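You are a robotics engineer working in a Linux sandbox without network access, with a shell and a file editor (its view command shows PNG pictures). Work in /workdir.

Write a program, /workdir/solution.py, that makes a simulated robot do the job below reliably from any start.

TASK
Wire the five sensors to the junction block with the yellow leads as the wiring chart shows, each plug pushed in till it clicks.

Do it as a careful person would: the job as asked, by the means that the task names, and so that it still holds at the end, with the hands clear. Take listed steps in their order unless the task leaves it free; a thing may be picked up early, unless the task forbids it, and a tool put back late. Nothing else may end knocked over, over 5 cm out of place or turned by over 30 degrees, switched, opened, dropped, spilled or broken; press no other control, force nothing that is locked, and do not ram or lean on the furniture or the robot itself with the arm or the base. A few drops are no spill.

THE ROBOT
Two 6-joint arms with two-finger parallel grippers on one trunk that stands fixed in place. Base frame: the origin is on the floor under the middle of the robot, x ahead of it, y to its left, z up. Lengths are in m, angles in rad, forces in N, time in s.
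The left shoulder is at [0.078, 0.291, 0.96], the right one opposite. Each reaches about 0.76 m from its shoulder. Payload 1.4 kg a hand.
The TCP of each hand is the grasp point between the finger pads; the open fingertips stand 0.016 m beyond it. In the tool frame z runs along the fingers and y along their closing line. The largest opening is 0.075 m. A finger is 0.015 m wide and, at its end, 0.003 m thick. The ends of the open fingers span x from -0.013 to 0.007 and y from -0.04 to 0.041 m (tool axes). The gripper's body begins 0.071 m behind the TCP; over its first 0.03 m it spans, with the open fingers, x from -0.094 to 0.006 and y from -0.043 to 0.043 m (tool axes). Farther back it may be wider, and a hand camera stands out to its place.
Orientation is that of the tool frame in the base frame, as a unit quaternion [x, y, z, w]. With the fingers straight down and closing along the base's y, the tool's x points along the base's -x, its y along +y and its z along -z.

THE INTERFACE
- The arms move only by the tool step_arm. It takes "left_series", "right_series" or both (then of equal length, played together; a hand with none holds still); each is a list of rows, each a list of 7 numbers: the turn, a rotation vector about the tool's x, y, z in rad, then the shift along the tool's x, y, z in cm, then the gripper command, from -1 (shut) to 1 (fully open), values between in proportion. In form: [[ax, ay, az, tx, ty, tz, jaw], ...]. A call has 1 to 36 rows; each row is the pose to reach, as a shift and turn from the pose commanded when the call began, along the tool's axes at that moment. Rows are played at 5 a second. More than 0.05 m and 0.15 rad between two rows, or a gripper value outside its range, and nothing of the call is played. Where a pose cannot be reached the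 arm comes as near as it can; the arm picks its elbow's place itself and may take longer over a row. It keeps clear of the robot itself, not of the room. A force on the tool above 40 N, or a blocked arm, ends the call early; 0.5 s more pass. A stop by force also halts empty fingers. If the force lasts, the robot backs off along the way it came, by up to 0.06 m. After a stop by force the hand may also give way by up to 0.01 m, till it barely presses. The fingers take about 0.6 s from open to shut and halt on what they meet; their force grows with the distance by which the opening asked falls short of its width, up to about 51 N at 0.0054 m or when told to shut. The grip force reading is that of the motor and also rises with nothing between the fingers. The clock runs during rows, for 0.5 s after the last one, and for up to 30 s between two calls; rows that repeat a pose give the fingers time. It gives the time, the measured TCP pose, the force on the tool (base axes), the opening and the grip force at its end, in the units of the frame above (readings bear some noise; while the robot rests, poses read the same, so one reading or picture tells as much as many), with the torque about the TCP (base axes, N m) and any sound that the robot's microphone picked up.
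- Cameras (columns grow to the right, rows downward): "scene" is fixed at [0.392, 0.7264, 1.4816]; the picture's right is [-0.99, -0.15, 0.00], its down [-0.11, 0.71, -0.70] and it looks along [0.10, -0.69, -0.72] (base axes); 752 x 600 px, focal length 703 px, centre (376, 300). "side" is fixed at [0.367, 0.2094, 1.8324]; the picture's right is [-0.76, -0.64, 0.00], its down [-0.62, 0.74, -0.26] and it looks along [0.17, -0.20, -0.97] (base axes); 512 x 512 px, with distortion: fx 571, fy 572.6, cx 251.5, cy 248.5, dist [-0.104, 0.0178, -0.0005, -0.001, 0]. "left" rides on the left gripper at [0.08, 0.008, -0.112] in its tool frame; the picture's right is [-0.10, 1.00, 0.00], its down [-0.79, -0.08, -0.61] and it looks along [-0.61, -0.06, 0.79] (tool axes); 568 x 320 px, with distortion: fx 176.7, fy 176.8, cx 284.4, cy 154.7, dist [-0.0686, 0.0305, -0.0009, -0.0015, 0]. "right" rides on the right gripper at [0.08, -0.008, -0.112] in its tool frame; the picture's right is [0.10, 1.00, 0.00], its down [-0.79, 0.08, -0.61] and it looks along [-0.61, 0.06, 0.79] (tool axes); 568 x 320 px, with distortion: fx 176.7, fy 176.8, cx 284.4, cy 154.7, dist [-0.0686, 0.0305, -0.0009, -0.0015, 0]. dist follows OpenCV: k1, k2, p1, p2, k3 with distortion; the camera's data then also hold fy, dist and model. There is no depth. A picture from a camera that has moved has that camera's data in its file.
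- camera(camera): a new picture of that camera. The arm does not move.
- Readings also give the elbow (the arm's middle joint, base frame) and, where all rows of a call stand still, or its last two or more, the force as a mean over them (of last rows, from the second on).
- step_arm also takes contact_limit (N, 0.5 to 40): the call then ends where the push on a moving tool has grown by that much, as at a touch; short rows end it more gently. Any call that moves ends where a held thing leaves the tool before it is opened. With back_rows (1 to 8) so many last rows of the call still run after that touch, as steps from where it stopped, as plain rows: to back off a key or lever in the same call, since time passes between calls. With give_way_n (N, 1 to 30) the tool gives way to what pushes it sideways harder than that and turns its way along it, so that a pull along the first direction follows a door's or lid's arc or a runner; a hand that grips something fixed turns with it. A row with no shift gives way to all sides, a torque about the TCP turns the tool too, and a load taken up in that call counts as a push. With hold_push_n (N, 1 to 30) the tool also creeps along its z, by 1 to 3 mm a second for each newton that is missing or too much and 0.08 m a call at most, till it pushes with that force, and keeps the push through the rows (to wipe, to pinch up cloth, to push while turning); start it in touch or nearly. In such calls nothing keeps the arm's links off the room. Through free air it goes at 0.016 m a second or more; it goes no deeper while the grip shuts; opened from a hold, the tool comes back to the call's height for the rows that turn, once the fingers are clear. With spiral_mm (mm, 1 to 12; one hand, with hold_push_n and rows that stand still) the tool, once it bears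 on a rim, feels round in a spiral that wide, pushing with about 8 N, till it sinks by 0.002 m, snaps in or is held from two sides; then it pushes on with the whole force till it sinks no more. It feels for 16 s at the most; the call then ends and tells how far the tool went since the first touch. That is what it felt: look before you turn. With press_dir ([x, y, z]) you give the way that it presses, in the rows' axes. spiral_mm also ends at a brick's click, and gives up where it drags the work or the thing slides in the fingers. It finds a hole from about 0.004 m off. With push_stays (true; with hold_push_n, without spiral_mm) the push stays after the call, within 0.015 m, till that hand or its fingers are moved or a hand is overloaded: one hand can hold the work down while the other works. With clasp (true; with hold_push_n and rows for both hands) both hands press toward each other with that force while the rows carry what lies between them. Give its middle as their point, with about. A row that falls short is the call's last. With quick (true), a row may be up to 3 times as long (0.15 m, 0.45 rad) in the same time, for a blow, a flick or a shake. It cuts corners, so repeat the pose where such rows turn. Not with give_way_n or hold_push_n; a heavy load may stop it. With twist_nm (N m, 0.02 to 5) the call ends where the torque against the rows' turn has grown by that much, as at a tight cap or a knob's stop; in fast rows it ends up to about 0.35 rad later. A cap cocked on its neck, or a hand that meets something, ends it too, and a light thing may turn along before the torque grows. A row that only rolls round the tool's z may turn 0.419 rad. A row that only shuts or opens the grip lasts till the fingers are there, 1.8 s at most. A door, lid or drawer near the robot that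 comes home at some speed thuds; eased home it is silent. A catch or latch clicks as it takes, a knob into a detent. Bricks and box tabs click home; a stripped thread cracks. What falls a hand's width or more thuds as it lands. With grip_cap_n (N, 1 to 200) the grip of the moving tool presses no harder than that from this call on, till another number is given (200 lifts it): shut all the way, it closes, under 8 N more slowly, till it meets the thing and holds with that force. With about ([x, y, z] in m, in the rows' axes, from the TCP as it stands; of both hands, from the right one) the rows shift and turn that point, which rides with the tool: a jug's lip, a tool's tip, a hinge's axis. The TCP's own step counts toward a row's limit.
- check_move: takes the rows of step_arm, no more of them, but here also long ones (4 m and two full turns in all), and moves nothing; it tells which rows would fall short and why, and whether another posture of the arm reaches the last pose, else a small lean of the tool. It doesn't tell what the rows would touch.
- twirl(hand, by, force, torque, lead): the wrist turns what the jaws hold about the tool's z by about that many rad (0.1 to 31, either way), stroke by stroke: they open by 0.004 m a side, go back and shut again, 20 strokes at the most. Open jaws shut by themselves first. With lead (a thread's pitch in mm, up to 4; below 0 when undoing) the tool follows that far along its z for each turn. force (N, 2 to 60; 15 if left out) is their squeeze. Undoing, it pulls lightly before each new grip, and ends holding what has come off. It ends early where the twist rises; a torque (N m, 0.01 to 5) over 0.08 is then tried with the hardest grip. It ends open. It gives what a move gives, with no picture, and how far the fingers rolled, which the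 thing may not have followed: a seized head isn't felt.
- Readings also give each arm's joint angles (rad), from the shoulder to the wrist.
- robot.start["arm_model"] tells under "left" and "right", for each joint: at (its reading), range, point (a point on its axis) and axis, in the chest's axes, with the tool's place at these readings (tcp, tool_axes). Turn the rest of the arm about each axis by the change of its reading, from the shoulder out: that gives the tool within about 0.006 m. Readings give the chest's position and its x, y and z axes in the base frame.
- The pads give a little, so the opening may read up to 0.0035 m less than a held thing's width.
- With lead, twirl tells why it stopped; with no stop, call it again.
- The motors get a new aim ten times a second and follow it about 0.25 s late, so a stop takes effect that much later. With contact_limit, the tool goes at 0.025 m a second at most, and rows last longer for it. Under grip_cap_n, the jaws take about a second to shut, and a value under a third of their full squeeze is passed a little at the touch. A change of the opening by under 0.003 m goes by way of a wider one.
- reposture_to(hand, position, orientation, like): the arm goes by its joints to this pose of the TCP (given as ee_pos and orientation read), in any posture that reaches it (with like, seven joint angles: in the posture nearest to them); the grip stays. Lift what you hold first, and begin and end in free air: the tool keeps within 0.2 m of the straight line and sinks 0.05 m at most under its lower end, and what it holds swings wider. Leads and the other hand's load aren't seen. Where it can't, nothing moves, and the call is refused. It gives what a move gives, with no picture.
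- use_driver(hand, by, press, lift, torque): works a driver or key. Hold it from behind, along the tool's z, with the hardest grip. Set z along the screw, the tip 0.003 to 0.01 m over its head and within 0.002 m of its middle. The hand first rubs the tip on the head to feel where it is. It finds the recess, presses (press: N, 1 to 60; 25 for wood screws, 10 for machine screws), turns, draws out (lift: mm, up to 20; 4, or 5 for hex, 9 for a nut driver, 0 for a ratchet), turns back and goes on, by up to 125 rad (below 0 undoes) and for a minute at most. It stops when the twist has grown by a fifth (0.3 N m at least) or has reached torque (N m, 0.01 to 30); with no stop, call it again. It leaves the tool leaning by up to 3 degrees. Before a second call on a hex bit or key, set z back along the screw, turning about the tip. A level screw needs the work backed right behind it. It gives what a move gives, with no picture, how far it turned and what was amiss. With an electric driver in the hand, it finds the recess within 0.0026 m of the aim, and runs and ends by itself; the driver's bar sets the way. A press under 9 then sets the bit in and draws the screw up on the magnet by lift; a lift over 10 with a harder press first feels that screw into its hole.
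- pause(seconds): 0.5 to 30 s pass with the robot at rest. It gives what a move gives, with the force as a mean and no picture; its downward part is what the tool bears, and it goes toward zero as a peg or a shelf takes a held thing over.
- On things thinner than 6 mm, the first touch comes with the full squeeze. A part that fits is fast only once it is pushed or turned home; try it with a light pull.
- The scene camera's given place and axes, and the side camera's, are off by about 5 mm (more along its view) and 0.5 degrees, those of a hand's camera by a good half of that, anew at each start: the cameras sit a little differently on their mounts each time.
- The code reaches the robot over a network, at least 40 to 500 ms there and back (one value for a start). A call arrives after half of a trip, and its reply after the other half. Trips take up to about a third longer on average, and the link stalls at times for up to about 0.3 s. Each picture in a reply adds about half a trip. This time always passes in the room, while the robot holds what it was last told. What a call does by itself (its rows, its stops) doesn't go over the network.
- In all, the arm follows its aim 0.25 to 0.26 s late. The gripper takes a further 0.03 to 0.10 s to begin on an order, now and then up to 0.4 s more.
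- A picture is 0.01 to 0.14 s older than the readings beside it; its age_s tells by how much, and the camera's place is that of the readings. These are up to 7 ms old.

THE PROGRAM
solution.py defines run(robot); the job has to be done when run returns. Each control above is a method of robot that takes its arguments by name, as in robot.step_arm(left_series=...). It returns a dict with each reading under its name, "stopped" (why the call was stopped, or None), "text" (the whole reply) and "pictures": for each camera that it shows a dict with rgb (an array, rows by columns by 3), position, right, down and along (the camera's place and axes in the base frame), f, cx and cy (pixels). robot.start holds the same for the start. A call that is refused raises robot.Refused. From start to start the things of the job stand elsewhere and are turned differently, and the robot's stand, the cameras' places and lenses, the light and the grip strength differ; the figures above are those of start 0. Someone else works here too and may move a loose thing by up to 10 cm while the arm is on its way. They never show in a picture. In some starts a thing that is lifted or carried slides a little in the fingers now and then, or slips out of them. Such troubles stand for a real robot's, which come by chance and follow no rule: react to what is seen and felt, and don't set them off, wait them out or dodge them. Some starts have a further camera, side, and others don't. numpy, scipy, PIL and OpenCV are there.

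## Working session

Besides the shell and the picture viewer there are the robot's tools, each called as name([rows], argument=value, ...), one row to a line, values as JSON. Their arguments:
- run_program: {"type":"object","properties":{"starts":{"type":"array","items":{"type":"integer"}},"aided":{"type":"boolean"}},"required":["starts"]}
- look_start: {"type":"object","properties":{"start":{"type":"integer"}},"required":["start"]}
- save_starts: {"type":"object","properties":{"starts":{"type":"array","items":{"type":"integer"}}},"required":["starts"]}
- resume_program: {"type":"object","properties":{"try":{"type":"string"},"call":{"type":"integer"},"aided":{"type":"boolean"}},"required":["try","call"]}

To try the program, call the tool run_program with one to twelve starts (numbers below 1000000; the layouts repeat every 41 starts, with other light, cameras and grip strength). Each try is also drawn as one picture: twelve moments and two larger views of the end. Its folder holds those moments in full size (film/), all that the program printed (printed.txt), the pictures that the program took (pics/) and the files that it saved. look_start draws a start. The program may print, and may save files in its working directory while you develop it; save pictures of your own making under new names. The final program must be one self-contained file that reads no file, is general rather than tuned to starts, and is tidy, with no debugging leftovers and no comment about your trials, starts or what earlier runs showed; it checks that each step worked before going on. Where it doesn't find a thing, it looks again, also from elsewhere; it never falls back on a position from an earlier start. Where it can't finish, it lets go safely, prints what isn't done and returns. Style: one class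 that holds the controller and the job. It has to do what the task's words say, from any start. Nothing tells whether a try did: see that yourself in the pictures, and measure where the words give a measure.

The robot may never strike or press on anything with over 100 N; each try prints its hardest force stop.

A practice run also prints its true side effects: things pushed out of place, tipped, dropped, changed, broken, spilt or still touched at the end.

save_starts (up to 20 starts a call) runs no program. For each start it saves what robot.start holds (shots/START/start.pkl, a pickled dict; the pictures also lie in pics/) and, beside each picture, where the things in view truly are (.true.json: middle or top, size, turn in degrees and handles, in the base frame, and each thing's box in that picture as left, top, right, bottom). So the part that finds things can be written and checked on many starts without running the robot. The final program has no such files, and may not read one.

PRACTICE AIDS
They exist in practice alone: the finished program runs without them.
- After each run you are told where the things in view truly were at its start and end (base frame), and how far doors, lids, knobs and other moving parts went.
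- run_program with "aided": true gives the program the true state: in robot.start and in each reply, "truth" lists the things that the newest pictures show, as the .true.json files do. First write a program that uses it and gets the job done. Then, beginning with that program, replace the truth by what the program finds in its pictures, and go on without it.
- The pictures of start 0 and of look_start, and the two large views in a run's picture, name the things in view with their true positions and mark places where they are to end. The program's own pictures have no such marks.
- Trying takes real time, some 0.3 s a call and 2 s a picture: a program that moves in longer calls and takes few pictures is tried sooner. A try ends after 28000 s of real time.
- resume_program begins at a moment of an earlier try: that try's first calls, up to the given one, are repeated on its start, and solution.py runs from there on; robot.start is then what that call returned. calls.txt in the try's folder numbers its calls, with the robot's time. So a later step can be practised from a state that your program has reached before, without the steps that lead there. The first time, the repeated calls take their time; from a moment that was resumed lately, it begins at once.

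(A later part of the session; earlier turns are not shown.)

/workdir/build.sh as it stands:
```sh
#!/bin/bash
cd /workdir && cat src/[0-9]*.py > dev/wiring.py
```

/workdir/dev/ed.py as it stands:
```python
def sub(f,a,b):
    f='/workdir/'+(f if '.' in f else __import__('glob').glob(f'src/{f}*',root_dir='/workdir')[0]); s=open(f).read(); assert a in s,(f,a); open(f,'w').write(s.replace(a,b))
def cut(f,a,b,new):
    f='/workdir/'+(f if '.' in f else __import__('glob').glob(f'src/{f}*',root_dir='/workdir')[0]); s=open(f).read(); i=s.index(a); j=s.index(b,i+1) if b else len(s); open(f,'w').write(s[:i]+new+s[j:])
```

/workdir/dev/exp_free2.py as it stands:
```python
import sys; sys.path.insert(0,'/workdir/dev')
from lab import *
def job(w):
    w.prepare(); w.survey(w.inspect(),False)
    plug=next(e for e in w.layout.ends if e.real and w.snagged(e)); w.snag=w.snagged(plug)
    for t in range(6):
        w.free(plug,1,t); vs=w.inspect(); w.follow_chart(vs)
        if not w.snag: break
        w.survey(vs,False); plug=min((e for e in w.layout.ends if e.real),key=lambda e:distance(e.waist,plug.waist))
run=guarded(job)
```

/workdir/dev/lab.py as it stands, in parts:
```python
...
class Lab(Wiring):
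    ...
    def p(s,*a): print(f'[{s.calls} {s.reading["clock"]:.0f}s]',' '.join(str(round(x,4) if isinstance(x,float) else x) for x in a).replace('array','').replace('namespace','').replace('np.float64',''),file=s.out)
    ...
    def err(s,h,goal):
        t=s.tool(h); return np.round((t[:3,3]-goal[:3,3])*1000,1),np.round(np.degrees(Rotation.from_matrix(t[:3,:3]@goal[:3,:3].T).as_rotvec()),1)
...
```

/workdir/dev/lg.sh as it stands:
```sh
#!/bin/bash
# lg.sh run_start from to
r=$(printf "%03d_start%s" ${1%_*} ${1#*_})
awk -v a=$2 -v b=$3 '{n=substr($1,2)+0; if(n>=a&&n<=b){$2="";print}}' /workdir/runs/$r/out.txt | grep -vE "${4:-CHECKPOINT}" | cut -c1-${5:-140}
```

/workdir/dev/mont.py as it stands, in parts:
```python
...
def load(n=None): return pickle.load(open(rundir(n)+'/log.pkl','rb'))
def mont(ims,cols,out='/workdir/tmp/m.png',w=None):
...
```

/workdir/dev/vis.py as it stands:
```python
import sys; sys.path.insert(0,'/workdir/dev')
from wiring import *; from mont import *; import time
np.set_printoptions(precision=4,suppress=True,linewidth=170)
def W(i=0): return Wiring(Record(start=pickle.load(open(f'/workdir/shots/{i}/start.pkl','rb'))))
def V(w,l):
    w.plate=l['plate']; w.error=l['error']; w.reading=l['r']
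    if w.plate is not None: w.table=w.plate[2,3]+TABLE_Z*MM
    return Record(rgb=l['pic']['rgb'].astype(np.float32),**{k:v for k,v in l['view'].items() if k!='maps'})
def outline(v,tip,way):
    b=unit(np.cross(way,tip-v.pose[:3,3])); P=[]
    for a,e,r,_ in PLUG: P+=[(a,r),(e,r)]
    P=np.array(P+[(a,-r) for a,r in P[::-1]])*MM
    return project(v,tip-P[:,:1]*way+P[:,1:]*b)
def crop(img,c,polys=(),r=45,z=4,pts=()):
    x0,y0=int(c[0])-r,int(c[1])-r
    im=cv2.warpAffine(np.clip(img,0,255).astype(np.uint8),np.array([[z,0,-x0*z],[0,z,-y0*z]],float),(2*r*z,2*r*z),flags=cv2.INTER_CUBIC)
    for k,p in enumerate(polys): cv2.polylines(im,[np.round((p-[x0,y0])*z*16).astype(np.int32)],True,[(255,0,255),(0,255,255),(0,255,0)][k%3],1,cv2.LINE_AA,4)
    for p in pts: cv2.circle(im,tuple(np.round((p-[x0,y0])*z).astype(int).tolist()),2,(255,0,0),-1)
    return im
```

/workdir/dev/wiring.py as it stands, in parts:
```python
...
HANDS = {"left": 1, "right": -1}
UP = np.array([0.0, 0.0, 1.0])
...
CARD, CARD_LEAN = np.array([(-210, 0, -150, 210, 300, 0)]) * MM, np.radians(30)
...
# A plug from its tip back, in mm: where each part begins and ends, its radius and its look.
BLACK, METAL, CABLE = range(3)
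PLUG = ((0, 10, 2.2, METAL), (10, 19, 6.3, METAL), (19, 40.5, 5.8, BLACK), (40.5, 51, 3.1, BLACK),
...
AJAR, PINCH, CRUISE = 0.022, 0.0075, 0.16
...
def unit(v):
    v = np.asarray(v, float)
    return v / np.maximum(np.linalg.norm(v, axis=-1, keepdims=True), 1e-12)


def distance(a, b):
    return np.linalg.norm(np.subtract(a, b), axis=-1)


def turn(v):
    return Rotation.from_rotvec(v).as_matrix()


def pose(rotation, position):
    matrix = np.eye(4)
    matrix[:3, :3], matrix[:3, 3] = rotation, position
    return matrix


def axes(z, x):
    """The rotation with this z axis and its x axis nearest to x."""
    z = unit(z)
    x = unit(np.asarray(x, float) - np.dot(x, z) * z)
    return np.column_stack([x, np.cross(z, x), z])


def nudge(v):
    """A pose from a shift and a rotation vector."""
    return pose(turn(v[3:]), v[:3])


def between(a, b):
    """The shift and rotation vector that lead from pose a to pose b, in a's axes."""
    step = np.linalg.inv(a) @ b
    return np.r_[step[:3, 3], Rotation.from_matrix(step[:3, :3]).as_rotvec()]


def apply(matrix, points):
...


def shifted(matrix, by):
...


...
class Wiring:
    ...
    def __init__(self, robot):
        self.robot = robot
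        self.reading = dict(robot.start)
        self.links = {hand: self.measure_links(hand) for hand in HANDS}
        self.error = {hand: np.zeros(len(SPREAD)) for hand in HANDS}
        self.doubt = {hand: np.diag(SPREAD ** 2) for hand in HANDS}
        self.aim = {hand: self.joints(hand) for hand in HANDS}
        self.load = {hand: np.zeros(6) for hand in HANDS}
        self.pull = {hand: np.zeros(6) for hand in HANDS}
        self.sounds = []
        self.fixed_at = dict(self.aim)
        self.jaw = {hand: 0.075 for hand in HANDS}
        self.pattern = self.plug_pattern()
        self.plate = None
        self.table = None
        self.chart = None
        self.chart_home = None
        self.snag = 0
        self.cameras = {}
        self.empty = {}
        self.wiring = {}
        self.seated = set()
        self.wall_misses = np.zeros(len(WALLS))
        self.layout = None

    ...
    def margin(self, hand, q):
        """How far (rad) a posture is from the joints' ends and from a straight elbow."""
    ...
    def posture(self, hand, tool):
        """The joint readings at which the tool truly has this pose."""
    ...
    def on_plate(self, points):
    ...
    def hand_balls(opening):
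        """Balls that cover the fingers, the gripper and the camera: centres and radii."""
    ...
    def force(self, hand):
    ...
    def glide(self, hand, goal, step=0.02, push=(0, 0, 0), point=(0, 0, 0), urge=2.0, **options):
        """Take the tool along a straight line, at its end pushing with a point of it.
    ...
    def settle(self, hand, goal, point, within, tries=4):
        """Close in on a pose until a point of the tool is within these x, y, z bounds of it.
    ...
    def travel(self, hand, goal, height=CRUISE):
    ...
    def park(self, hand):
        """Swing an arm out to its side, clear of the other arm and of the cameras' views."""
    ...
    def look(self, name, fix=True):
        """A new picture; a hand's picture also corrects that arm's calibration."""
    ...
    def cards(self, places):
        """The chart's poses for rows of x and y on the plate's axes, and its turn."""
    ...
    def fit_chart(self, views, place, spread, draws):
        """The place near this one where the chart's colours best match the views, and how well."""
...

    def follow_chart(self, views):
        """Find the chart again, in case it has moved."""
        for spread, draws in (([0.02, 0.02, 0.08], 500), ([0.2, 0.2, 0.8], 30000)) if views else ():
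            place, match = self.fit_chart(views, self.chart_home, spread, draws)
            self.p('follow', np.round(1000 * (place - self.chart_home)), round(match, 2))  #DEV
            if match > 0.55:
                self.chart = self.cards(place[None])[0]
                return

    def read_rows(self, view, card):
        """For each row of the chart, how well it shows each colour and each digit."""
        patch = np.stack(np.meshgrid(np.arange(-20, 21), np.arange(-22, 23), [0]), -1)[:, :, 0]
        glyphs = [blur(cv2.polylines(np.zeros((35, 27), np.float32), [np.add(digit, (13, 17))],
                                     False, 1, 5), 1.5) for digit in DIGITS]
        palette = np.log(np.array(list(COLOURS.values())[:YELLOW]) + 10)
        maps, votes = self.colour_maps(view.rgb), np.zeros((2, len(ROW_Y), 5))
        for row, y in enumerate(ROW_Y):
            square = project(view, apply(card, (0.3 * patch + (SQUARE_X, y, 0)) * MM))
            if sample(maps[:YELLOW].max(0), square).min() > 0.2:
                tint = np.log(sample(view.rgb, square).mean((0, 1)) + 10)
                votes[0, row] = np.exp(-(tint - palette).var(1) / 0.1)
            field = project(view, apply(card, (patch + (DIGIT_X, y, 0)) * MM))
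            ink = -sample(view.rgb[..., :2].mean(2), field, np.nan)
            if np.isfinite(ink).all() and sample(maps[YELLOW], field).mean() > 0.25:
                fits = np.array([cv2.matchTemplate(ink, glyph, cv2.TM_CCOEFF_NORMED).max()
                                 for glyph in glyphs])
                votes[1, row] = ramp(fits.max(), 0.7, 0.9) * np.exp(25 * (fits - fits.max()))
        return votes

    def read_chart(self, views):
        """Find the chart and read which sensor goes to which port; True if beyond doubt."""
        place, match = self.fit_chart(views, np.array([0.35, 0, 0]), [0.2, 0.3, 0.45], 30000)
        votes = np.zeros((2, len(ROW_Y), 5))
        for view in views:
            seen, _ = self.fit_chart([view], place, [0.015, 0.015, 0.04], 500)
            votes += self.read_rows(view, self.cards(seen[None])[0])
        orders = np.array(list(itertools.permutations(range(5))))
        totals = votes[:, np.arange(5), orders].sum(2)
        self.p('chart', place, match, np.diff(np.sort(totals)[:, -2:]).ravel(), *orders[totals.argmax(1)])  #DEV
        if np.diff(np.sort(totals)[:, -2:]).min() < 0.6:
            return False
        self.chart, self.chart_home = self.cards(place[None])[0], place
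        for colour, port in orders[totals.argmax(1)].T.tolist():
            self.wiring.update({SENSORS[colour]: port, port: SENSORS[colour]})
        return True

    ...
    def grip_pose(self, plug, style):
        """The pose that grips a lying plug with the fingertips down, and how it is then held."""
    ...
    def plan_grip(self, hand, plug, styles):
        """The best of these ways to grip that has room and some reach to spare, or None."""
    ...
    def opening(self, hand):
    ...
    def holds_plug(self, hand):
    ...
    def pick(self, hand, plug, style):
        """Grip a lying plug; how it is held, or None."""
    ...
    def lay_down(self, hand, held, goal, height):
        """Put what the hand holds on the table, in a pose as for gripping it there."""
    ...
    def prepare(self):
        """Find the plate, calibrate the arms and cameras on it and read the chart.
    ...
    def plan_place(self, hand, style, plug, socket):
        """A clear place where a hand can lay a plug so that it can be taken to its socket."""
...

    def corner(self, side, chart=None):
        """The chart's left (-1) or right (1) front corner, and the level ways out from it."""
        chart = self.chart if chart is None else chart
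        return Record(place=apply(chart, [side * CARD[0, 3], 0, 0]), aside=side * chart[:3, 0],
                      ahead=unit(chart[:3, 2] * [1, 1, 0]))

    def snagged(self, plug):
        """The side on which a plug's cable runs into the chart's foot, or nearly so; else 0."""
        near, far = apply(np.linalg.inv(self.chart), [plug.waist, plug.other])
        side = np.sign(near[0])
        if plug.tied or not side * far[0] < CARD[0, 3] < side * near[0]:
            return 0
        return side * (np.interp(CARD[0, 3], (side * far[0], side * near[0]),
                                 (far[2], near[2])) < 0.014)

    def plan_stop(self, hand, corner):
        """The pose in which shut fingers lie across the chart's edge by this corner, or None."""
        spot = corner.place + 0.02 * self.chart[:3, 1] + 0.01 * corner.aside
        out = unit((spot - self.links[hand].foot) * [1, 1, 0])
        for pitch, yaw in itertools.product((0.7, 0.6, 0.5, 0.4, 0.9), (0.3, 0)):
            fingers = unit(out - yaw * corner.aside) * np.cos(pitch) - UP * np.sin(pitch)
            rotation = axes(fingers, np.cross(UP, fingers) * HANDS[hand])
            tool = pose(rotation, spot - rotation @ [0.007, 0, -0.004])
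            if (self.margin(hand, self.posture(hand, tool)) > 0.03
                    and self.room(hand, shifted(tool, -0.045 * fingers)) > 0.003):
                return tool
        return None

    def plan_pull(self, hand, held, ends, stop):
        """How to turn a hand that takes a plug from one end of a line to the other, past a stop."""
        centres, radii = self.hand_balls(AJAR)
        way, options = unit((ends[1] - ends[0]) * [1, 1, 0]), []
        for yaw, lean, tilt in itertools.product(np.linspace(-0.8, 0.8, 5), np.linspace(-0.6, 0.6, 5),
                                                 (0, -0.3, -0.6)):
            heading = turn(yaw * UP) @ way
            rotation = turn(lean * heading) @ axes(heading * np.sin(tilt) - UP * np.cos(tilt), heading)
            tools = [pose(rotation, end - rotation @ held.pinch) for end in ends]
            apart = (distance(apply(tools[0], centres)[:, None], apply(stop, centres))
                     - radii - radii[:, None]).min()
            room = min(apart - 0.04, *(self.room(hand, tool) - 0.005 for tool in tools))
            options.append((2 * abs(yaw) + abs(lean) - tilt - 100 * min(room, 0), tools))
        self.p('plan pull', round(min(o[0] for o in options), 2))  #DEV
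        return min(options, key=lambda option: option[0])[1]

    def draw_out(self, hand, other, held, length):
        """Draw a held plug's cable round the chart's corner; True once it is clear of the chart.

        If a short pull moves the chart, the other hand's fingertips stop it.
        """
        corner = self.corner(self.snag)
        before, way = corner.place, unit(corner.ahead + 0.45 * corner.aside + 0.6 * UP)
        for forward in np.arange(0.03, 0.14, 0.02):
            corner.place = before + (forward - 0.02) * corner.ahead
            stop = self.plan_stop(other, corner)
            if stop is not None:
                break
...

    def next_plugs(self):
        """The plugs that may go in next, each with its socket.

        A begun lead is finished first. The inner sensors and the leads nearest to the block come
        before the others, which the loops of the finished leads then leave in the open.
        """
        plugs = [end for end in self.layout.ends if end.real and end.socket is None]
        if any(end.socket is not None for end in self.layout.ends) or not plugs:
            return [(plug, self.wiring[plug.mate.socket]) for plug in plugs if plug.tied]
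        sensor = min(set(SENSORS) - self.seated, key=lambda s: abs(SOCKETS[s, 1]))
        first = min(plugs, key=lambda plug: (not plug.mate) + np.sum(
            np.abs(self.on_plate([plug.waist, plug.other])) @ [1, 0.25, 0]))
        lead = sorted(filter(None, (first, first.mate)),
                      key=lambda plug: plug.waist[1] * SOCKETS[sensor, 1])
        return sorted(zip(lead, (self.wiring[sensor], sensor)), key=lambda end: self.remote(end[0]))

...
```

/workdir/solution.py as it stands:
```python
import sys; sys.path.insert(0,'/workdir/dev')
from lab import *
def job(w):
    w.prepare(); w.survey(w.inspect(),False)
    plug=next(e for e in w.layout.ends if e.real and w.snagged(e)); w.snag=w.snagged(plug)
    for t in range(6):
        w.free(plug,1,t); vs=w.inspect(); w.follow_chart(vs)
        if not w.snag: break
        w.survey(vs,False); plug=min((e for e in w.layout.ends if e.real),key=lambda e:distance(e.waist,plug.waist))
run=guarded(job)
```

```bash
cd /workdir && python - <<'E'
import sys; sys.path.insert(0,'dev')
from ed import *
cut('70','    def corner(','    def snagged','''    def corner(self, side):
        """The chart's left (-1) or right (1) front corner."""
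        return apply(self.chart, [side * CARD[0, 3], 0, 0])

''')
cut('70','    def plan_stop','    def next_plugs','''    def plan_stop(self, hand, corner):
        """The pose in which shut fingers lie across the chart's edge by this corner, or None."""
        spot = corner + self.chart[:3, :3] @ [0.01 * HANDS[hand], 0.017, 0]
        out = turn(-0.07 * HANDS[hand] * UP) @ unit((spot - self.links[hand].foot) * [1, 1, 0])
        for pitch in (0.7, 0.6, 0.5, 0.4, 0.9):
            fingers = out * np.cos(pitch) - UP * np.sin(pitch)
            rotation = axes(fingers, HANDS[hand] * np.cross(UP, out))
            tool = pose(rotation, spot - rotation @ [0.007, 0, -0.004])
            if (self.margin(hand, self.posture(hand, tool)) > 0.02
                    and self.room(hand, shifted(tool, -0.05 * fingers)) > 0.003):
                return tool
        return None

    def plan_pull(self, hand, held, ends, other):
        """The poses that take a held plug along a line, clear of the other hand in that pose."""
        centres, radii = self.hand_balls(AJAR)
        way, options = unit((ends[1] - ends[0]) * [1, 1, 0]), []
        for yaw, lean, tilt in itertools.product(np.linspace(-0.8, 0.8, 5),
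                                                 np.linspace(-0.6, 0.6, 5), (0, -0.3, -0.6)):
            heading = turn(yaw * UP) @ way
            rotation = turn(lean * heading) @ axes(heading * np.sin(tilt) - UP * np.cos(tilt),
                                                   heading)
            tools = [pose(rotation, end - rotation @ held.pinch) for end in ends]
            apart = (distance(apply(tools[0], centres)[:, None], apply(other, centres))
                     - radii - radii[:, None]).min()
            room = min(apart - 0.03, *(self.room(hand, tool) - 0.004 for tool in tools))
            options.append((2 * abs(yaw) + abs(lean) - tilt - 300 * min(room, 0), tools))
        self.p('plan pull', round(min(o[0] for o in options), 2))  #DEV
        return min(options, key=lambda option: option[0])[1]

    def tug(self, hand, other, held, length):
        """Tug a held cable so far that a chart on it comes within the other hand's reach.

        True if the chart came along.
        """
        corner = self.corner(self.snag)
        way = unit((self.links[other].foot * [1, 0.3, 1] - corner) * [1, 1, 0])
        by = next((by for by in np.arange(0.025, 0.13, 0.015)
                   if self.plan_stop(other, corner + (by - 0.015) * way) is not None), 0.13)
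        ends = corner + np.outer([length - 0.015, length + by], way) + 0.025 * UP
        for tool in self.plan_pull(hand, held, ends, self.tool(other)):
            self.glide(hand, tool, 0.008)
        self.follow_chart([self.look(name) for name in self.cameras])
        self.p('tug', by, self.corner(self.snag) - corner, self.opening(hand))  #DEV
        return distance(self.corner(self.snag), corner) > 0.009

    def strip(self, hand, other, held, length):
        """Pull a held cable sideways out of the chart's foot while the other hand stops the chart.

        Gives the length of cable from the corner to the plug.
        """
        corner = self.corner(self.snag)
        stop = self.plan_stop(other, corner)
        if stop is None:
            return length
        way = unit(self.snag * np.cross(stop[:3, 2], self.chart[:3, 1]))
        way = turn(-self.snag * self.variant * UP) @ way  #DEV
        first, last = self.plan_pull(hand, held, corner + np.outer([length - 0.01, length + 0.14], way), stop)
        self.jaw[other], before = 0, shifted(stop, -0.05 * stop[:3, 2])
        beside = shifted(before, -0.15 * self.snag * self.chart[:3, 0])
        if (self.glide(hand, first, 0.01) and self.travel(other, beside) and self.glide(other, before)
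                and self.glide(other, stop, 0.005)):
            self.settle(other, stop, np.zeros(3), 0.003, 2)
            self.p('stop', *self.err(other, stop), self.force(other)); self.look(other, False); self.look('scene')  #DEV
            for share in np.linspace(0, 1, 7)[1:]:
                goal = first @ nudge(share * between(first, last))
                moved = self.glide(hand, goal, 0.004)
                self.follow_chart([self.look(name) for name in self.cameras])
                self.p('strip', self.err(hand, goal)[0], self.force(hand), self.err(other, stop)[0], np.round(1000 * (self.corner(self.snag) - corner)), self.opening(hand)); self.look(other, False)  #DEV
                if not (moved and self.holds_plug(hand)
                        and distance(self.corner(self.snag), self.tool(other)[:3, 3]) < 0.045):
                    break
        length = distance(self.corner(self.snag), apply(self.tool(hand), held.pinch))
        self.glide(hand, shifted(self.tool(hand), corner - self.corner(self.snag) - 0.02 * way), 0.008)
        self.glide(other, before)
        self.glide(other, beside)
        self.park(other)
        self.follow_chart([self.look(name) for name in self.cameras])
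        return length

    def free(self, plug, socket, tries):
        """Free a lead from the chart's foot. None if there is no way to, else whether it worked."""
        hand, other = sorted(HANDS, key=lambda hand: HANDS[hand] * self.snag)
        styles = [style for style in self.styles("shift", tries) if abs(style.yaw) < 1.5]
        style = self.plan_grip(hand, plug, styles)
        self.p('FREE', self.on_plate(plug.waist), hand, style and (style.yaw, style.tilt, style.lean))  #DEV
        held = style and self.pick(hand, plug, style)
        if not held:
            return style and False
        length, place = distance(self.corner(self.snag), plug.waist), None
        for _ in range(3):
            caught = self.tug(hand, other, held, length)
            if not (caught and self.holds_plug(hand)):
                break
            length = self.strip(hand, other, held, length)
        if not caught and self.holds_plug(hand):
            self.snag, place = 0, self.plan_place(hand, style, plug, socket)
        self.p('freed', not self.snag, place and place.waist)  #DEV
        if not place:
            way = unit((self.tool(hand)[:3, 3] - self.corner(-HANDS[hand])) * [1, 1, 0])
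            place = Record(waist=self.corner(-HANDS[hand]) + 0.1 * way + 0.0025 * UP, way=way)
            place.goal = self.grip_pose(place, self.plan_grip(hand, place, styles) or style)[0]
        self.lay_down(hand, held, place.goal, 0.02)
        plug.waist, plug.checked = place.waist, False
        return not self.snag

''')
cut('35','    def follow_chart','    def read_rows','''    def follow_chart(self, views):
        """Find the chart again, in case it has moved."""
        for spread, draws in (([0.03, 0.03, 0.12], 1500), ([0.15, 0.15, 0.8], 30000)) if views else ():
            place, match = self.fit_chart(views, self.chart_place, spread, draws)
            if match > 0.5:
                self.chart, self.chart_place = self.cards(place[None])[0], place
                self.p('follow', np.round(1000 * (place - self.chart_home)), round(match, 2))  #DEV
                return

''')
sub('35','self.chart, self.chart_home = self.cards(place[None])[0], place','self.chart, self.chart_place = self.cards(place[None])[0], place\n        self.chart_home = place  #DEV')
sub('00','self.chart_home = None','self.chart_place = None\n        self.variant = 0  #DEV')
sub('dev/exp_free2.py',"    w.prepare();","    w.variant=(0,0.35,-0.2)[int(os.getcwd().split('start')[-1])//41%3]\n    w.prepare();")
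sub('dev/exp_free2.py',"range(6)","range(3)")
E
./build.sh; python -m pyflakes dev/wiring.py; cp dev/exp_free2.py solution.py
```

```text
python3.13: No module named pyflakes
```

run_program(starts=[15,56,4,45,19,60], aided=true)

```text
start 15: the program ran to its end; ended at 157 s after 75 calls; force stops 0; side effects: none; picture: runs/033_start15/film.png
truly, at the start (base frame, m): sensor lead middle [0.475, 0.039, 0.744]; sensor plug middle [0.49, 0.315, 0.747], turned -95.0 degrees; sensor plug middle [0.47, -0.237, 0.747], turned -1.0 degrees; sensor lead middle [0.515, 0.101, 0.743]; sensor plug middle [0.471, 0.375, 0.747], turned 9.0 degrees; sensor plug middle [0.559, -0.172, 0.747], turned 10.0 degrees; sensor lead middle [0.493, 0.113, 0.745]; sensor plug middle [0.532, 0.387, 0.747], turned -3.0 degrees; sensor plug middle [0.464, -0.161, 0.747], turned -96.0 degrees; sensor lead middle [0.632, -0.132, 0.743]; sensor plug middle [0.635, 0.144, 0.747], turned -5.0 degrees; sensor plug middle [0.633, -0.409, 0.747], turned -7.0 degrees; sensor lead middle [0.674, -0.059, 0.745]; sensor plug middle [0.731, 0.211, 0.747], turned -7.0 degrees; sensor plug middle [0.605, -0.327, 0.747], turned -108.0 degrees
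truly, at the end (base frame, m): sensor lead middle [0.475, 0.039, 0.744]; sensor plug middle [0.49, 0.315, 0.747], turned -95.0 degrees; sensor plug middle [0.47, -0.237, 0.747], turned -1.0 degrees; sensor lead middle [0.515, 0.101, 0.743]; sensor plug middle [0.471, 0.375, 0.747], turned 9.0 degrees; sensor plug middle [0.559, -0.172, 0.747], turned 10.0 degrees; sensor lead middle [0.493, 0.113, 0.745]; sensor plug middle [0.532, 0.387, 0.747], turned -3.0 degrees; sensor plug middle [0.464, -0.161, 0.747], turned -96.0 degrees; sensor lead middle [0.632, -0.132, 0.743]; sensor plug middle [0.635, 0.145, 0.747], turned -5.0 degrees; sensor plug middle [0.633, -0.409, 0.747], turned -3.0 degrees; sensor lead middle [0.675, -0.059, 0.745]; sensor plug middle [0.756, 0.205, 0.747], turned -29.0 degrees; sensor plug middle [0.606, -0.327, 0.747], turned -101.0 degrees; pump cover middle [0.1, 0.815, 0.747], turned -5.0 degrees

start 56: the program ran to its end; ended at 371 s after 197 calls; force stops 1, the hardest at 40 N; side effects: none; picture: runs/033_start56/film.png
truly, at the start (base frame, m): sensor lead middle [0.475, 0.039, 0.744]; sensor plug middle [0.49, 0.315, 0.747], turned -95.0 degrees; sensor plug middle [0.469, -0.237, 0.747], turned -1.0 degrees; sensor lead middle [0.515, 0.101, 0.743]; sensor plug middle [0.471, 0.374, 0.747], turned 9.0 degrees; sensor plug middle [0.559, -0.172, 0.747], turned 10.0 degrees; sensor lead middle [0.493, 0.113, 0.745]; sensor plug middle [0.532, 0.387, 0.747], turned -3.0 degrees; sensor plug middle [0.464, -0.161, 0.747], turned -96.0 degrees; sensor lead middle [0.632, -0.133, 0.743]; sensor plug middle [0.635, 0.144, 0.747], turned -5.0 degrees; sensor plug middle [0.633, -0.409, 0.747], turned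 -7.0 degrees; sensor lead middle [0.674, -0.059, 0.745]; sensor plug middle [0.731, 0.211, 0.747], turned -7.0 degrees; sensor plug middle [0.605, -0.328, 0.747], turned -108.0 degrees; foot bush middle [0.397, -0.558, 0.755], turned 180.0 degrees
truly, at the end (base frame, m): sensor lead middle [0.475, 0.039, 0.744]; sensor plug middle [0.49, 0.315, 0.747], turned -94.0 degrees; sensor plug middle [0.469, -0.237, 0.747], turned -2.0 degrees; sensor lead middle [0.514, 0.1, 0.743]; sensor plug middle [0.471, 0.374, 0.747], turned 14.0 degrees; sensor plug middle [0.558, -0.173, 0.747], turned 22.0 degrees; sensor lead middle [0.493, 0.113, 0.745]; sensor plug middle [0.532, 0.387, 0.747], turned -2.0 degrees; sensor plug middle [0.464, -0.161, 0.747], turned -97.0 degrees; sensor lead middle [0.592, -0.083, 0.743]; sensor plug middle [0.598, 0.186, 0.747], turned -23.0 degrees; sensor plug middle [0.636, -0.354, 0.747], turned 4.0 degrees; sensor lead middle [0.554, 0.107, 0.75]; sensor plug middle [0.522, 0.258, 0.747], turned 10.0 degrees; sensor plug middle [0.569, -0.128, 0.747], turned 22.0 degrees; foot bush middle [0.397, -0.558, 0.755], turned 180.0 degrees

start 4: the program ran to its end; ended at 248 s after 106 calls; force stops 1, the hardest at 40 N; side effects: none; picture: runs/033_start4/film.png
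truly, at the start (base frame, m): sensor lead middle [0.488, 0.157, 0.743]; sensor plug middle [0.494, 0.43, 0.747], turned 6.0 degrees; sensor plug middle [0.486, -0.115, 0.747], turned 19.0 degrees; sensor lead middle [0.51, -0.017, 0.744]; sensor plug middle [0.463, 0.255, 0.747], turned -82.0 degrees; sensor plug middle [0.547, -0.291, 0.747], turned 8.0 degrees; sensor lead middle [0.581, 0.063, 0.743]; sensor plug middle [0.584, 0.341, 0.747], turned 0.0 degrees; sensor plug middle [0.578, -0.214, 0.747], turned 0.0 degrees; sensor lead middle [0.609, 0.152, 0.743]; sensor plug middle [0.623, 0.429, 0.747], turned -2.0 degrees; sensor plug middle [0.594, -0.124, 0.747], turned -3.0 degrees; sensor lead middle [0.676, 0.181, 0.745]; sensor plug middle [0.649, 0.457, 0.747], turned 6.0 degrees; sensor plug middle [0.699, -0.093, 0.747], turned -179.0 degrees; foot bush middle [0.397, -0.458, 0.755], turned 180.0 degrees
truly, at the end (base frame, m): sensor lead middle [0.488, 0.157, 0.743]; sensor plug middle [0.494, 0.43, 0.747], turned 5.0 degrees; sensor plug middle [0.486, -0.115, 0.747], turned 18.0 degrees; sensor lead middle [0.511, -0.013, 0.744]; sensor plug middle [0.463, 0.258, 0.747], turned -56.0 degrees; sensor plug middle [0.546, -0.288, 0.747], turned 8.0 degrees; sensor lead middle [0.583, 0.069, 0.743]; sensor plug middle [0.584, 0.346, 0.747], turned -3.0 degrees; sensor plug middle [0.577, -0.208, 0.747], turned -3.0 degrees; sensor lead middle [0.607, 0.153, 0.743]; sensor plug middle [0.623, 0.429, 0.747], turned -13.0 degrees; sensor plug middle [0.594, -0.124, 0.747], turned -3.0 degrees; sensor lead middle [0.618, 0.179, 0.746]; sensor plug middle [0.656, 0.446, 0.747], turned 170.0 degrees; sensor plug middle [0.525, -0.019, 0.751],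 turned 175.0 degrees; foot bush middle [0.397, -0.503, 0.755], turned 180.0 degrees

start 45: the program ran to its end; ended at 219 s after 88 calls; force stops 2, the hardest at 40 N; side effects: none; picture: runs/033_start45/film.png
truly, at the start (base frame, m): sensor lead middle [0.488, 0.157, 0.743]; sensor plug middle [0.494, 0.43, 0.747], turned 6.0 degrees; sensor plug middle [0.486, -0.115, 0.747], turned 19.0 degrees; sensor lead middle [0.51, -0.017, 0.744]; sensor plug middle [0.463, 0.255, 0.747], turned -82.0 degrees; sensor plug middle [0.547, -0.291, 0.747], turned 8.0 degrees; sensor lead middle [0.581, 0.063, 0.743]; sensor plug middle [0.584, 0.341, 0.747], turned 0.0 degrees; sensor plug middle [0.578, -0.214, 0.747], turned 0.0 degrees; sensor lead middle [0.609, 0.152, 0.743]; sensor plug middle [0.623, 0.429, 0.747], turned -2.0 degrees; sensor plug middle [0.594, -0.124, 0.747], turned -3.0 degrees; sensor lead middle [0.676, 0.181, 0.745]; sensor plug middle [0.649, 0.457, 0.747], turned 6.0 degrees; sensor plug middle [0.699, -0.093, 0.747], turned -179.0 degrees; foot bush middle [0.397, -0.458, 0.755], turned 180.0 degrees
truly, at the end (base frame, m): sensor lead middle [0.488, 0.157, 0.743]; sensor plug middle [0.494, 0.43, 0.747], turned 6.0 degrees; sensor plug middle [0.486, -0.115, 0.747], turned 17.0 degrees; sensor lead middle [0.512, -0.017, 0.744]; sensor plug middle [0.464, 0.255, 0.747], turned -114.0 degrees; sensor plug middle [0.547, -0.291, 0.747], turned 9.0 degrees; sensor lead middle [0.557, 0.096, 0.743]; sensor plug middle [0.584, 0.37, 0.747], turned 0.0 degrees; sensor plug middle [0.577, -0.179, 0.747], turned 15.0 degrees; sensor lead middle [0.583, 0.19, 0.743]; sensor plug middle [0.63, 0.46, 0.747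], turned -8.0 degrees; sensor plug middle [0.618, -0.072, 0.747], turned 52.0 degrees; sensor lead middle [0.59, 0.208, 0.746]; sensor plug middle [0.666, 0.463, 0.747], turned 169.0 degrees; sensor plug middle [0.497, 0.021, 0.747], turned 143.0 degrees; foot bush middle [0.397, -0.503, 0.755], turned 180.0 degrees

start 19: the program ran to its end; ended at 458 s after 214 calls; force stops 0; side effects: none; picture: runs/033_start19/film.png
truly, at the start (base frame, m): sensor lead middle [0.392, -0.011, 0.745]; sensor plug middle [0.375, 0.264, 0.747], turned -177.0 degrees; sensor plug middle [0.393, -0.288, 0.747], turned -3.0 degrees; sensor lead middle [0.401, 0.063, 0.745]; sensor plug middle [0.396, 0.34, 0.747], turned -175.0 degrees; sensor plug middle [0.383, -0.213, 0.747], turned -13.0 degrees; sensor lead middle [0.466, 0.097, 0.743]; sensor plug middle [0.436, 0.372, 0.747], turned 7.0 degrees; sensor plug middle [0.496, -0.179, 0.747], turned 7.0 degrees; sensor lead middle [0.424, -0.032, 0.743]; sensor plug middle [0.41, 0.245, 0.747], turned 6.0 degrees; sensor plug middle [0.438, -0.309, 0.747], turned 4.0 degrees; sensor lead middle [0.594, 0.073, 0.744]; sensor plug middle [0.642, 0.346, 0.747], turned -12.0 degrees; sensor plug middle [0.547, -0.2, 0.747], turned 171.0 degrees; wiring chart middle [0.678, 0.006, 0.873], turned -92.0 degrees
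truly, at the end (base frame, m): sensor lead middle [0.397, 0.0, 0.744]; sensor plug middle [0.367, 0.273, 0.747], turned 10.0 degrees; sensor plug middle [0.391, -0.276, 0.747], turned 178.0 degrees; sensor lead middle [0.435, 0.163, 0.76]; sensor plug middle [0.48, 0.331, 0.747], turned -66.0 degrees; sensor plug middle [0.386, -0.098, 0.747], turned 171.0 degrees; sensor lead middle [0.457, 0.085, 0.743]; sensor plug middle [0.436, 0.361, 0.747], turned 34.0 degrees; sensor plug middle [0.498, -0.187, 0.747], turned 14.0 degrees; sensor lead middle [0.426, -0.04, 0.743]; sensor plug middle [0.404, 0.236, 0.747], turned 20.0 degrees; sensor plug middle [0.439, -0.317, 0.747], turned 8.0 degrees; sensor lead middle [0.436, 0.2, 0.756]; sensor plug middle [0.42, 0.417, 0.752], turned -77.0 degrees; sensor plug middle [0.473, -0.044, 0.747], turned -159.0 degrees; foot bush middle [0.297, -0.558, 0.755], turned 180.0 degrees

start 60: the program ran to its end; ended at 334 s after 157 calls; force stops 0; side effects: none; picture: runs/033_start60/film.png
truly, at the start (base frame, m): sensor lead middle [0.392, -0.011, 0.745]; sensor plug middle [0.375, 0.264, 0.747], turned -177.0 degrees; sensor plug middle [0.393, -0.288, 0.747], turned -3.0 degrees; sensor lead middle [0.401, 0.063, 0.745]; sensor plug middle [0.396, 0.34, 0.747], turned -175.0 degrees; sensor plug middle [0.383, -0.213, 0.747], turned -13.0 degrees; sensor lead middle [0.466, 0.097, 0.743]; sensor plug middle [0.436, 0.372, 0.747], turned 7.0 degrees; sensor plug middle [0.496, -0.179, 0.747], turned 7.0 degrees; sensor lead middle [0.424, -0.032, 0.743]; sensor plug middle [0.41, 0.245, 0.747], turned 6.0 degrees; sensor plug middle [0.438, -0.309, 0.747], turned 4.0 degrees; sensor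 lead middle [0.594, 0.073, 0.744]; sensor plug middle [0.642, 0.346, 0.747], turned -12.0 degrees; sensor plug middle [0.547, -0.2, 0.747], turned 171.0 degrees; foot bush middle [0.297, -0.558, 0.755], turned 180.0 degrees
truly, at the end (base frame, m): sensor lead middle [0.392, -0.011, 0.745]; sensor plug middle [0.375, 0.265, 0.747], turned -176.0 degrees; sensor plug middle [0.393, -0.288, 0.747], turned -3.0 degrees; sensor lead middle [0.401, 0.063, 0.745]; sensor plug middle [0.396, 0.34, 0.747], turned -174.0 degrees; sensor plug middle [0.383, -0.213, 0.747], turned -13.0 degrees; sensor lead middle [0.443, 0.095, 0.743]; sensor plug middle [0.436, 0.37, 0.747], turned 5.0 degrees; sensor plug middle [0.496, -0.176, 0.747], turned 21.0 degrees; sensor lead middle [0.424, -0.031, 0.743]; sensor plug middle [0.41, 0.246, 0.747], turned 18.0 degrees; sensor plug middle [0.438, -0.309, 0.747], turned 12.0 degrees; sensor lead middle [0.443, 0.111, 0.758]; sensor plug middle [0.347, 0.194, 0.755], turned -67.0 degrees; sensor plug middle [0.493, -0.089, 0.747], turned -158.0 degrees; foot bush middle [0.297, -0.558, 0.755], turned 180.0 degrees
```

```bash
cd /workdir; X='CHECKPOINT|calibrate|look |pick fit|gentle|survey|follow'; dev/lg.sh 33_15 27 45 'CHECK|look' 100; for s in 4 45; do echo == $s; dev/lg.sh 33_$s 27 500 "$X" 130; done; echo == 19; dev/lg.sh 33_19 27 125 "$X" 130
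```

```text
[28  survey 2 sure 3s
[28  FREE [ 0.3188 0.2186 -0.0255] left ((0.75), -0.8, (-0.38))
[30  pick fit [ 0.3088 0.2242 -0.0255] [0.1183 0.993 0. ] 0.6484
[32  pick fit [ 0.3102 0.2245 -0.0255] [0.1225 0.9925 0. ] 0.611
[38  landed [ 1.6 0.5 -1.5] [ 0.1 -0.3 -0.1] [-7.4 1.5 3. ]
[42  landed [ 0.1 -0.2 -0.2] [0. 0. 0.2] [-5.4 1. 1.7]
[43  gentle 0.0067 [ 6.1 -1.6 5.3] [-0.2 -1.7 0.2]
[44  shut 0.0067 0.4 [ 6.1 -1.7 5.3] [-0. -1.7 0.1]
== 4
[27  FREE [ 0.2847 -0.1752 -0.0255] right ((-0.25), -0.8, (0.38))
[34  landed [ 2.3 -1.7 -2.8] [ 0.1 -0.3 -0. ] [-5.5 -0.9 2. ]
[36  >> step_arm stopped in row 3 (right hand): the held thing left the tool; the commanded pose is now the measured one
[37  shut 0.0081 0.0 [8.9 1.9 6.3] [ 0.8 -2.2 0.4]
[42  FREE [ 0.2982 -0.1747 -0.0255] right ((-0.25), -0.8, (0.38))
[50  FREE [ 0.3019 -0.1755 -0.0255] right ((-0.5), -0.8, (0.38))
[61  landed [ 2.5 1.1 -1.5] [ 0.1 -0.6 0.1] [-5.6 -1.2 1.2]
[66  landed [ 1.2 1.1 -1.9] [ 0.3 -0.6 0. ] [-6. -2.6 3.2]
[68  shut 0.0122 37.8 [ 4.5 1.8 -2.1] [ 0.5 -1.4 0.2]
[69  plan pull 0.9
[72  tug 0.025 [-0.0503 0.0197 0. ] 0.0117
[72  plan pull 9.35
[77  >> step_arm stopped in row 10 (right hand): the force on the tool passed its limit at 40 N (the readings are from after the s
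[84  plan pull 0.6
[87  tug 0.025 [-0.0575 0.0174 0. ] 0.0112
[87  plan pull 7.71
[88  >> step_arm stopped in row 7 (right hand): the held thing left the tool; the commanded pose is now the measured one
[91  >> step_arm left hand out of reach, approached as far as the arm can: row 17 (row 17: joint 6 at its end (1 is at the shoulde
[93  >> step_arm left hand out of reach, approached as far as the arm can: row 1 (row 1: joint 6 at its end (1 is at the shoulder)
[96  plan pull 0.6
[99  tug 0.025 [0. 0. 0.] 0.0068
[99  freed False None
== 45
[27  FREE [ 0.2849 -0.1823 -0.0255] right ((-0.25), -0.8, (0.38))
[35  landed [ 2. -0. -4.4] [ 0.5 -0.3 -0.2] [-7. -0.6 1.9]
[37  shut 0.0132 31.9 [ 4. 0.9 -5.2] [ 0.4 -0.8 0.2]
[38  plan pull 0.9
[41  tug 0.025 [-0.0303 0.0117 0. ] 0.0132
[41  plan pull 9.47
[48  stop [ 9.8 -9.8 27.9] [-2.1 -3.7 -0.5] [-6.2 1.1 7.6]
[51  >> step_arm stopped in row 5 (right hand): the force on the tool passed its limit at 40 N (the readings are from after the st
[53  strip [ 18.7 -4.8 -20.3] [8.7 0.6 1.4] [ 10.9 -14.2 33.7] [ -0. -27. 0.] 0.013
[55  >> step_arm stopped in row 4 (right hand): the force on the tool passed its limit at 40 N (the readings are from after the st
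[61  plan pull 0.6
[64  tug 0.025 [-0.0184 0.0044 0. ] 0.0125
[64  plan pull 10.99
[69  >> step_arm left hand out of reach, approached as far as the arm can: row 11 (row 11: the arm would meet the other arm; short
[78  plan pull 0.6
[81  tug 0.025 [-0.0084 0.0027 0. ] 0.0125
[81  freed True [0.5057 0.0275 0.7422]
== 19
[28  FREE [ 0.326 0.351 -0.0255] left ((0.0), 0, (-0.26))
[36  landed [ 1.6 -0.1 0.3] [ 0.2 -0.1 0.1] [-1.4 0.1 3.4]
[38  shut 0.0131 43.0 [ 1.9 -0.2 -0.5] [ 0.2 -0.4 -0. ]
[39  plan pull 0.0
[43  tug 0.04 [-0.0566 -0.0316 0. ] 0.0131
[43  plan pull 3.2
[50  stop [ 4.1 7.7 14.7] [ 2. -1.9 0.3] [-4.5 -4.4 4.5]
[55  strip [ 7.3 -3. -4.8] [ 5. -1.5 -3.4] [ 2.4 9. 13.5] [20. 45. 0.] 0.0128
[59  strip [ 5.5 -4.7 -2.4] [ 5.5 -3.1 -4.4] [-10.4 21. 11.1] [-6. 66. 0.] 0.0128
[63  strip [ 9.8 -3.5 -2.4] [ 4.7 -3.3 -5. ] [-17. 26.8 10.1] [-15. 80. 0.] 0.0128
[67  strip [11.2 -2.5 -1.4] [ 5.5 -2.8 -4. ] [-20.7 30. 9.8] [-20. 94. 0.] 0.0128
[75  plan pull 0.0
[79  tug 0.04 [-0.0384 -0.0225 0. ] 0.0128
[79  plan pull 2.79
[84  stop [ 1. -0.4 0.5] [0.1 0.1 0.1] [-6.3 -9.6 2.6]
[89  strip [ 5.8 -2.1 -5.6] [ 4.5 0.1 -3. ] [-0.4 0.6 1.1] [-2. 14. 0.] 0.0128
[93  strip [ 6.9 -2.8 -2.1] [ 5.4 -1.3 -3.2] [-13.6 15.3 6. ] [-8. 33. 0.] 0.0128
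[97  strip [11. -3.9 -1.6] [ 6.6 -2.3 -4.7] [-22.7 27.3 13.3] [-18. 43. 0.] 0.0125
[101  strip [17.9 -5.5 -3. ] [ 4. -6.6 -5.5] [-32.4 37.4 17.4] [-29. 53. 0.] 0.0125
[105  strip [22.5 -8.5 -4.9] [ 5.5 -6. -5.8] [-41.4 48. 23.3] [-40. 62. 0.] 0.0125
[109  strip [ 25.6 -10. -2.9] [ 6.9 -5.7 -5.8] [-50.1 57.3 29.8] [-41. 75. 0.] 0.0125
[117  plan pull 3.04
[121  tug 0.025 [-0.0204 -0.0219 0. ] 0.0125
[121  plan pull 0.6
```

```bash
cd /workdir && X='CHECKPOINT|calibrate|look |pick fit|gentle|survey|follow|landed|plan pull'; for s in 60 56; do echo == $s; dev/lg.sh 33_$s 27 160 "$X" 120; done; python - <<'E'
import sys; sys.path.insert(0,'dev')
from vis import *
ims=[]
for r,calls in (('33_19',[42,52,66,86,108,120]),):
    for l in load(r):
        n=int(l['tag'].split()[0])
        if l['cam']=='scene' and n in calls: ims.append(lab(cv2.resize(l['pic']['rgb'][200:600,100:600],None,fx=1.25,fy=1.25),r+' '+l['tag']))
mont(ims,3)
E
```

```text
== 60
[28  FREE [ 0.3295 0.3468 -0.0255] left ((0.0), 0, (-0.26))
[38  shut 0.0129 41.9 [ 0.7 -0.5 -0.6] [-0.1 -0.1 -0.2]
[43  tug 0.04 [-0.0601 -0.0342 0. ] 0.0129
[49  stop [ 1.6 -0.2 1.4] [ 0.2 -0.1 -0.3] [0.2 1.3 1.7]
[54  strip [12.8 -4. -8.4] [ 5.3 -2.1 -2. ] [0.1 1. 0.8] [-13. 1. 0.] 0.0129
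[58  strip [19.2 -4.9 -8.9] [ 6.7 -3.1 -2.9] [-10.5 12.1 1. ] [-26. 12. 0.] 0.0129
[62  strip [ 23.9 -6.1 -11. ] [ 9.3 -3.4 -5.3] [-22.6 25.1 1.7] [-38. 26. 0.] 0.0129
[66  strip [ 34.9 -8.4 -14.6] [11.8 -4.4 -5.7] [-29.7 34.1 3.4] [-45. 34. 0.] 0.0129
[70  strip [ 43.6 -7.6 -14.9] [ 9.1 -5. -5.8] [-37.6 44. 6. ] [-53. 44. 0.] 0.0125
[74  strip [ 49.9 -11.3 -17.1] [10.5 -5.9 -5.8] [-43.8 51.2 8.3] [-58. 53. 0.] 0.0125
[86  tug 0.025 [-0.0381 -0.0204 0. ] 0.0125
[91  stop [ 0.5 -0.3 2.6] [-0. 0. 0.] [-3.6 -3.9 2.6]
[96  strip [15.5 1.5 0.5] [ 6. -2.5 -3.4] [-6. 6.7 2.8] [-15. 12. 0.] 0.0125
[100  strip [16.9 3.4 -0.3] [ 7.4 -1.7 -5.1] [-21.5 23.6 4.4] [-32. 29. 0.] 0.0125
[104  strip [22.7 5. -1. ] [ 7.6 -3.9 -6.2] [-31.9 35.3 6.8] [-42. 42. 0.] 0.0122
[106  >> step_arm left hand out of reach, approached as far as the arm can: row 9 (row 9: the arm would meet the robot's
[109  strip [46.1 5.1 -4.7] [ 3. -2.2 -3.4] [-32.4 38.2 9.4] [-42. 44. 0.] 0.0122
[121  tug 0.025 [-0.0067 -0.0097 0. ] 0.0122
[128  stop [2.6 3.5 6.8] [ 1.1 -0.6 0. ] [-1.3 -1.2 5. ]
[131  >> step_arm left hand out of reach, approached as far as the arm can: row 4 (row 4: the arm would meet the robot's
[134  strip [ 23.3 -19.4 7.6] [ 0. -0.2 -0.7] [2.7 3.4 6.7] [ 3. 17. 0.] 0.0122
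[142  freed False None
[150  FREE [ 0.0308 0.2068 -0.0255] left None
[152  FREE [ 0.0296 0.2067 -0.0255] left ((-0.25), -0.3, (0.26))
== 56
[28  FREE [ 0.3173 0.2171 -0.0255] left ((0.5), -0.8, (-0.38))
[42  shut 0.0122 37.2 [ 4.7 -1.4 0.2] [-0.3 -1.5 -0.2]
[47  tug 0.025 [-0.0342 -0.0134 0. ] 0.012
[52  stop [ 1.1 -2.1 -0.6] [-0. 0. -0.2] [-5.8 -4.3 1.5]
[57  strip [ 4.4 -5.1 3.4] [ 4.6 -3. -2.2] [ 0.7 -1.5 -0.4] [-10. 7. 0.] 0.0118
[61  strip [10.6 -2.6 7.3] [ 5.2 -3. -2.8] [-8.4 14.5 -0.9] [-21. 24. 0.] 0.0117
[63  >> step_arm stopped in row 5 (left hand): the held thing left the tool; the commanded pose is now the measured one
[66  strip [15.8 -8.5 1.4] [-0.8 -1.1 0.1] [-10. 19.1 0.4] [-21. 25. 0.] 0.0078
[78  tug 0.025 [0. 0. 0.] 0.0078
[78  freed False None
[86  FREE [ 0.1012 0.1526 -0.0255] left ((0.0), 0, (0.0))
[94  shut 0.013 57.6 [0.9 4. 1. ] [ 0.7 -0.3 -0.1]
[99  tug 0.025 [-0.0073 -0.0056 0. ] 0.013
[106  stop [-7.2 12. 0.9] [0.8 0.5 1.9] [-1.4 -1. 1.5]
[111  strip [13. -5.5 -1.8] [ 7.7 -2.4 -2.1] [-11. 17.7 0.1] [ 7. 14. 0.] 0.013
[115  strip [ 8.9 -2.5 -1.1] [ 4. -2.2 -1.6] [-15.5 26.3 0.8] [ 1. 42. 0.] 0.013
[119  strip [13.7 -2.5 1. ] [ 8. -3.3 -3. ] [-19.3 31.5 0.3] [-8. 58. 0.] 0.013
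[123  strip [22.8 -5.4 -0.2] [ 8.8 -3.6 -3.2] [-27.3 42.4 -0.8] [-16. 71. 0.] 0.013
[127  strip [28.9 -4.5 -0.6] [ 9.4 -4. -5.3] [-37.8 57.1 -1. ] [-28. 87. 0.] 0.013
[131  strip [36.6 -5.6 -1.6] [ 9.7 -5.1 -4.7] [-46.3 68.1 -0.7] [-38. 100. 0.] 0.013
[143  tug 0.025 [-0.0198 -0.0141 0. ] 0.013
[150  stop [-7.8 14.4 2. ] [0.8 0.2 2.7] [-5.5 -4. 1.7]
[155  strip [ 3.6 -1.4 -2.4] [ 5.2 -1.4 -3.4] [-7.9 14.8 2.2] [-18. 25. 0.] 0.013
[159  strip [ 3.7 -2.7 1.7] [ 5.9 -3.6 -4.9] [-21.2 33.6 2.4] [-32. 45. 0.] 0.013
```

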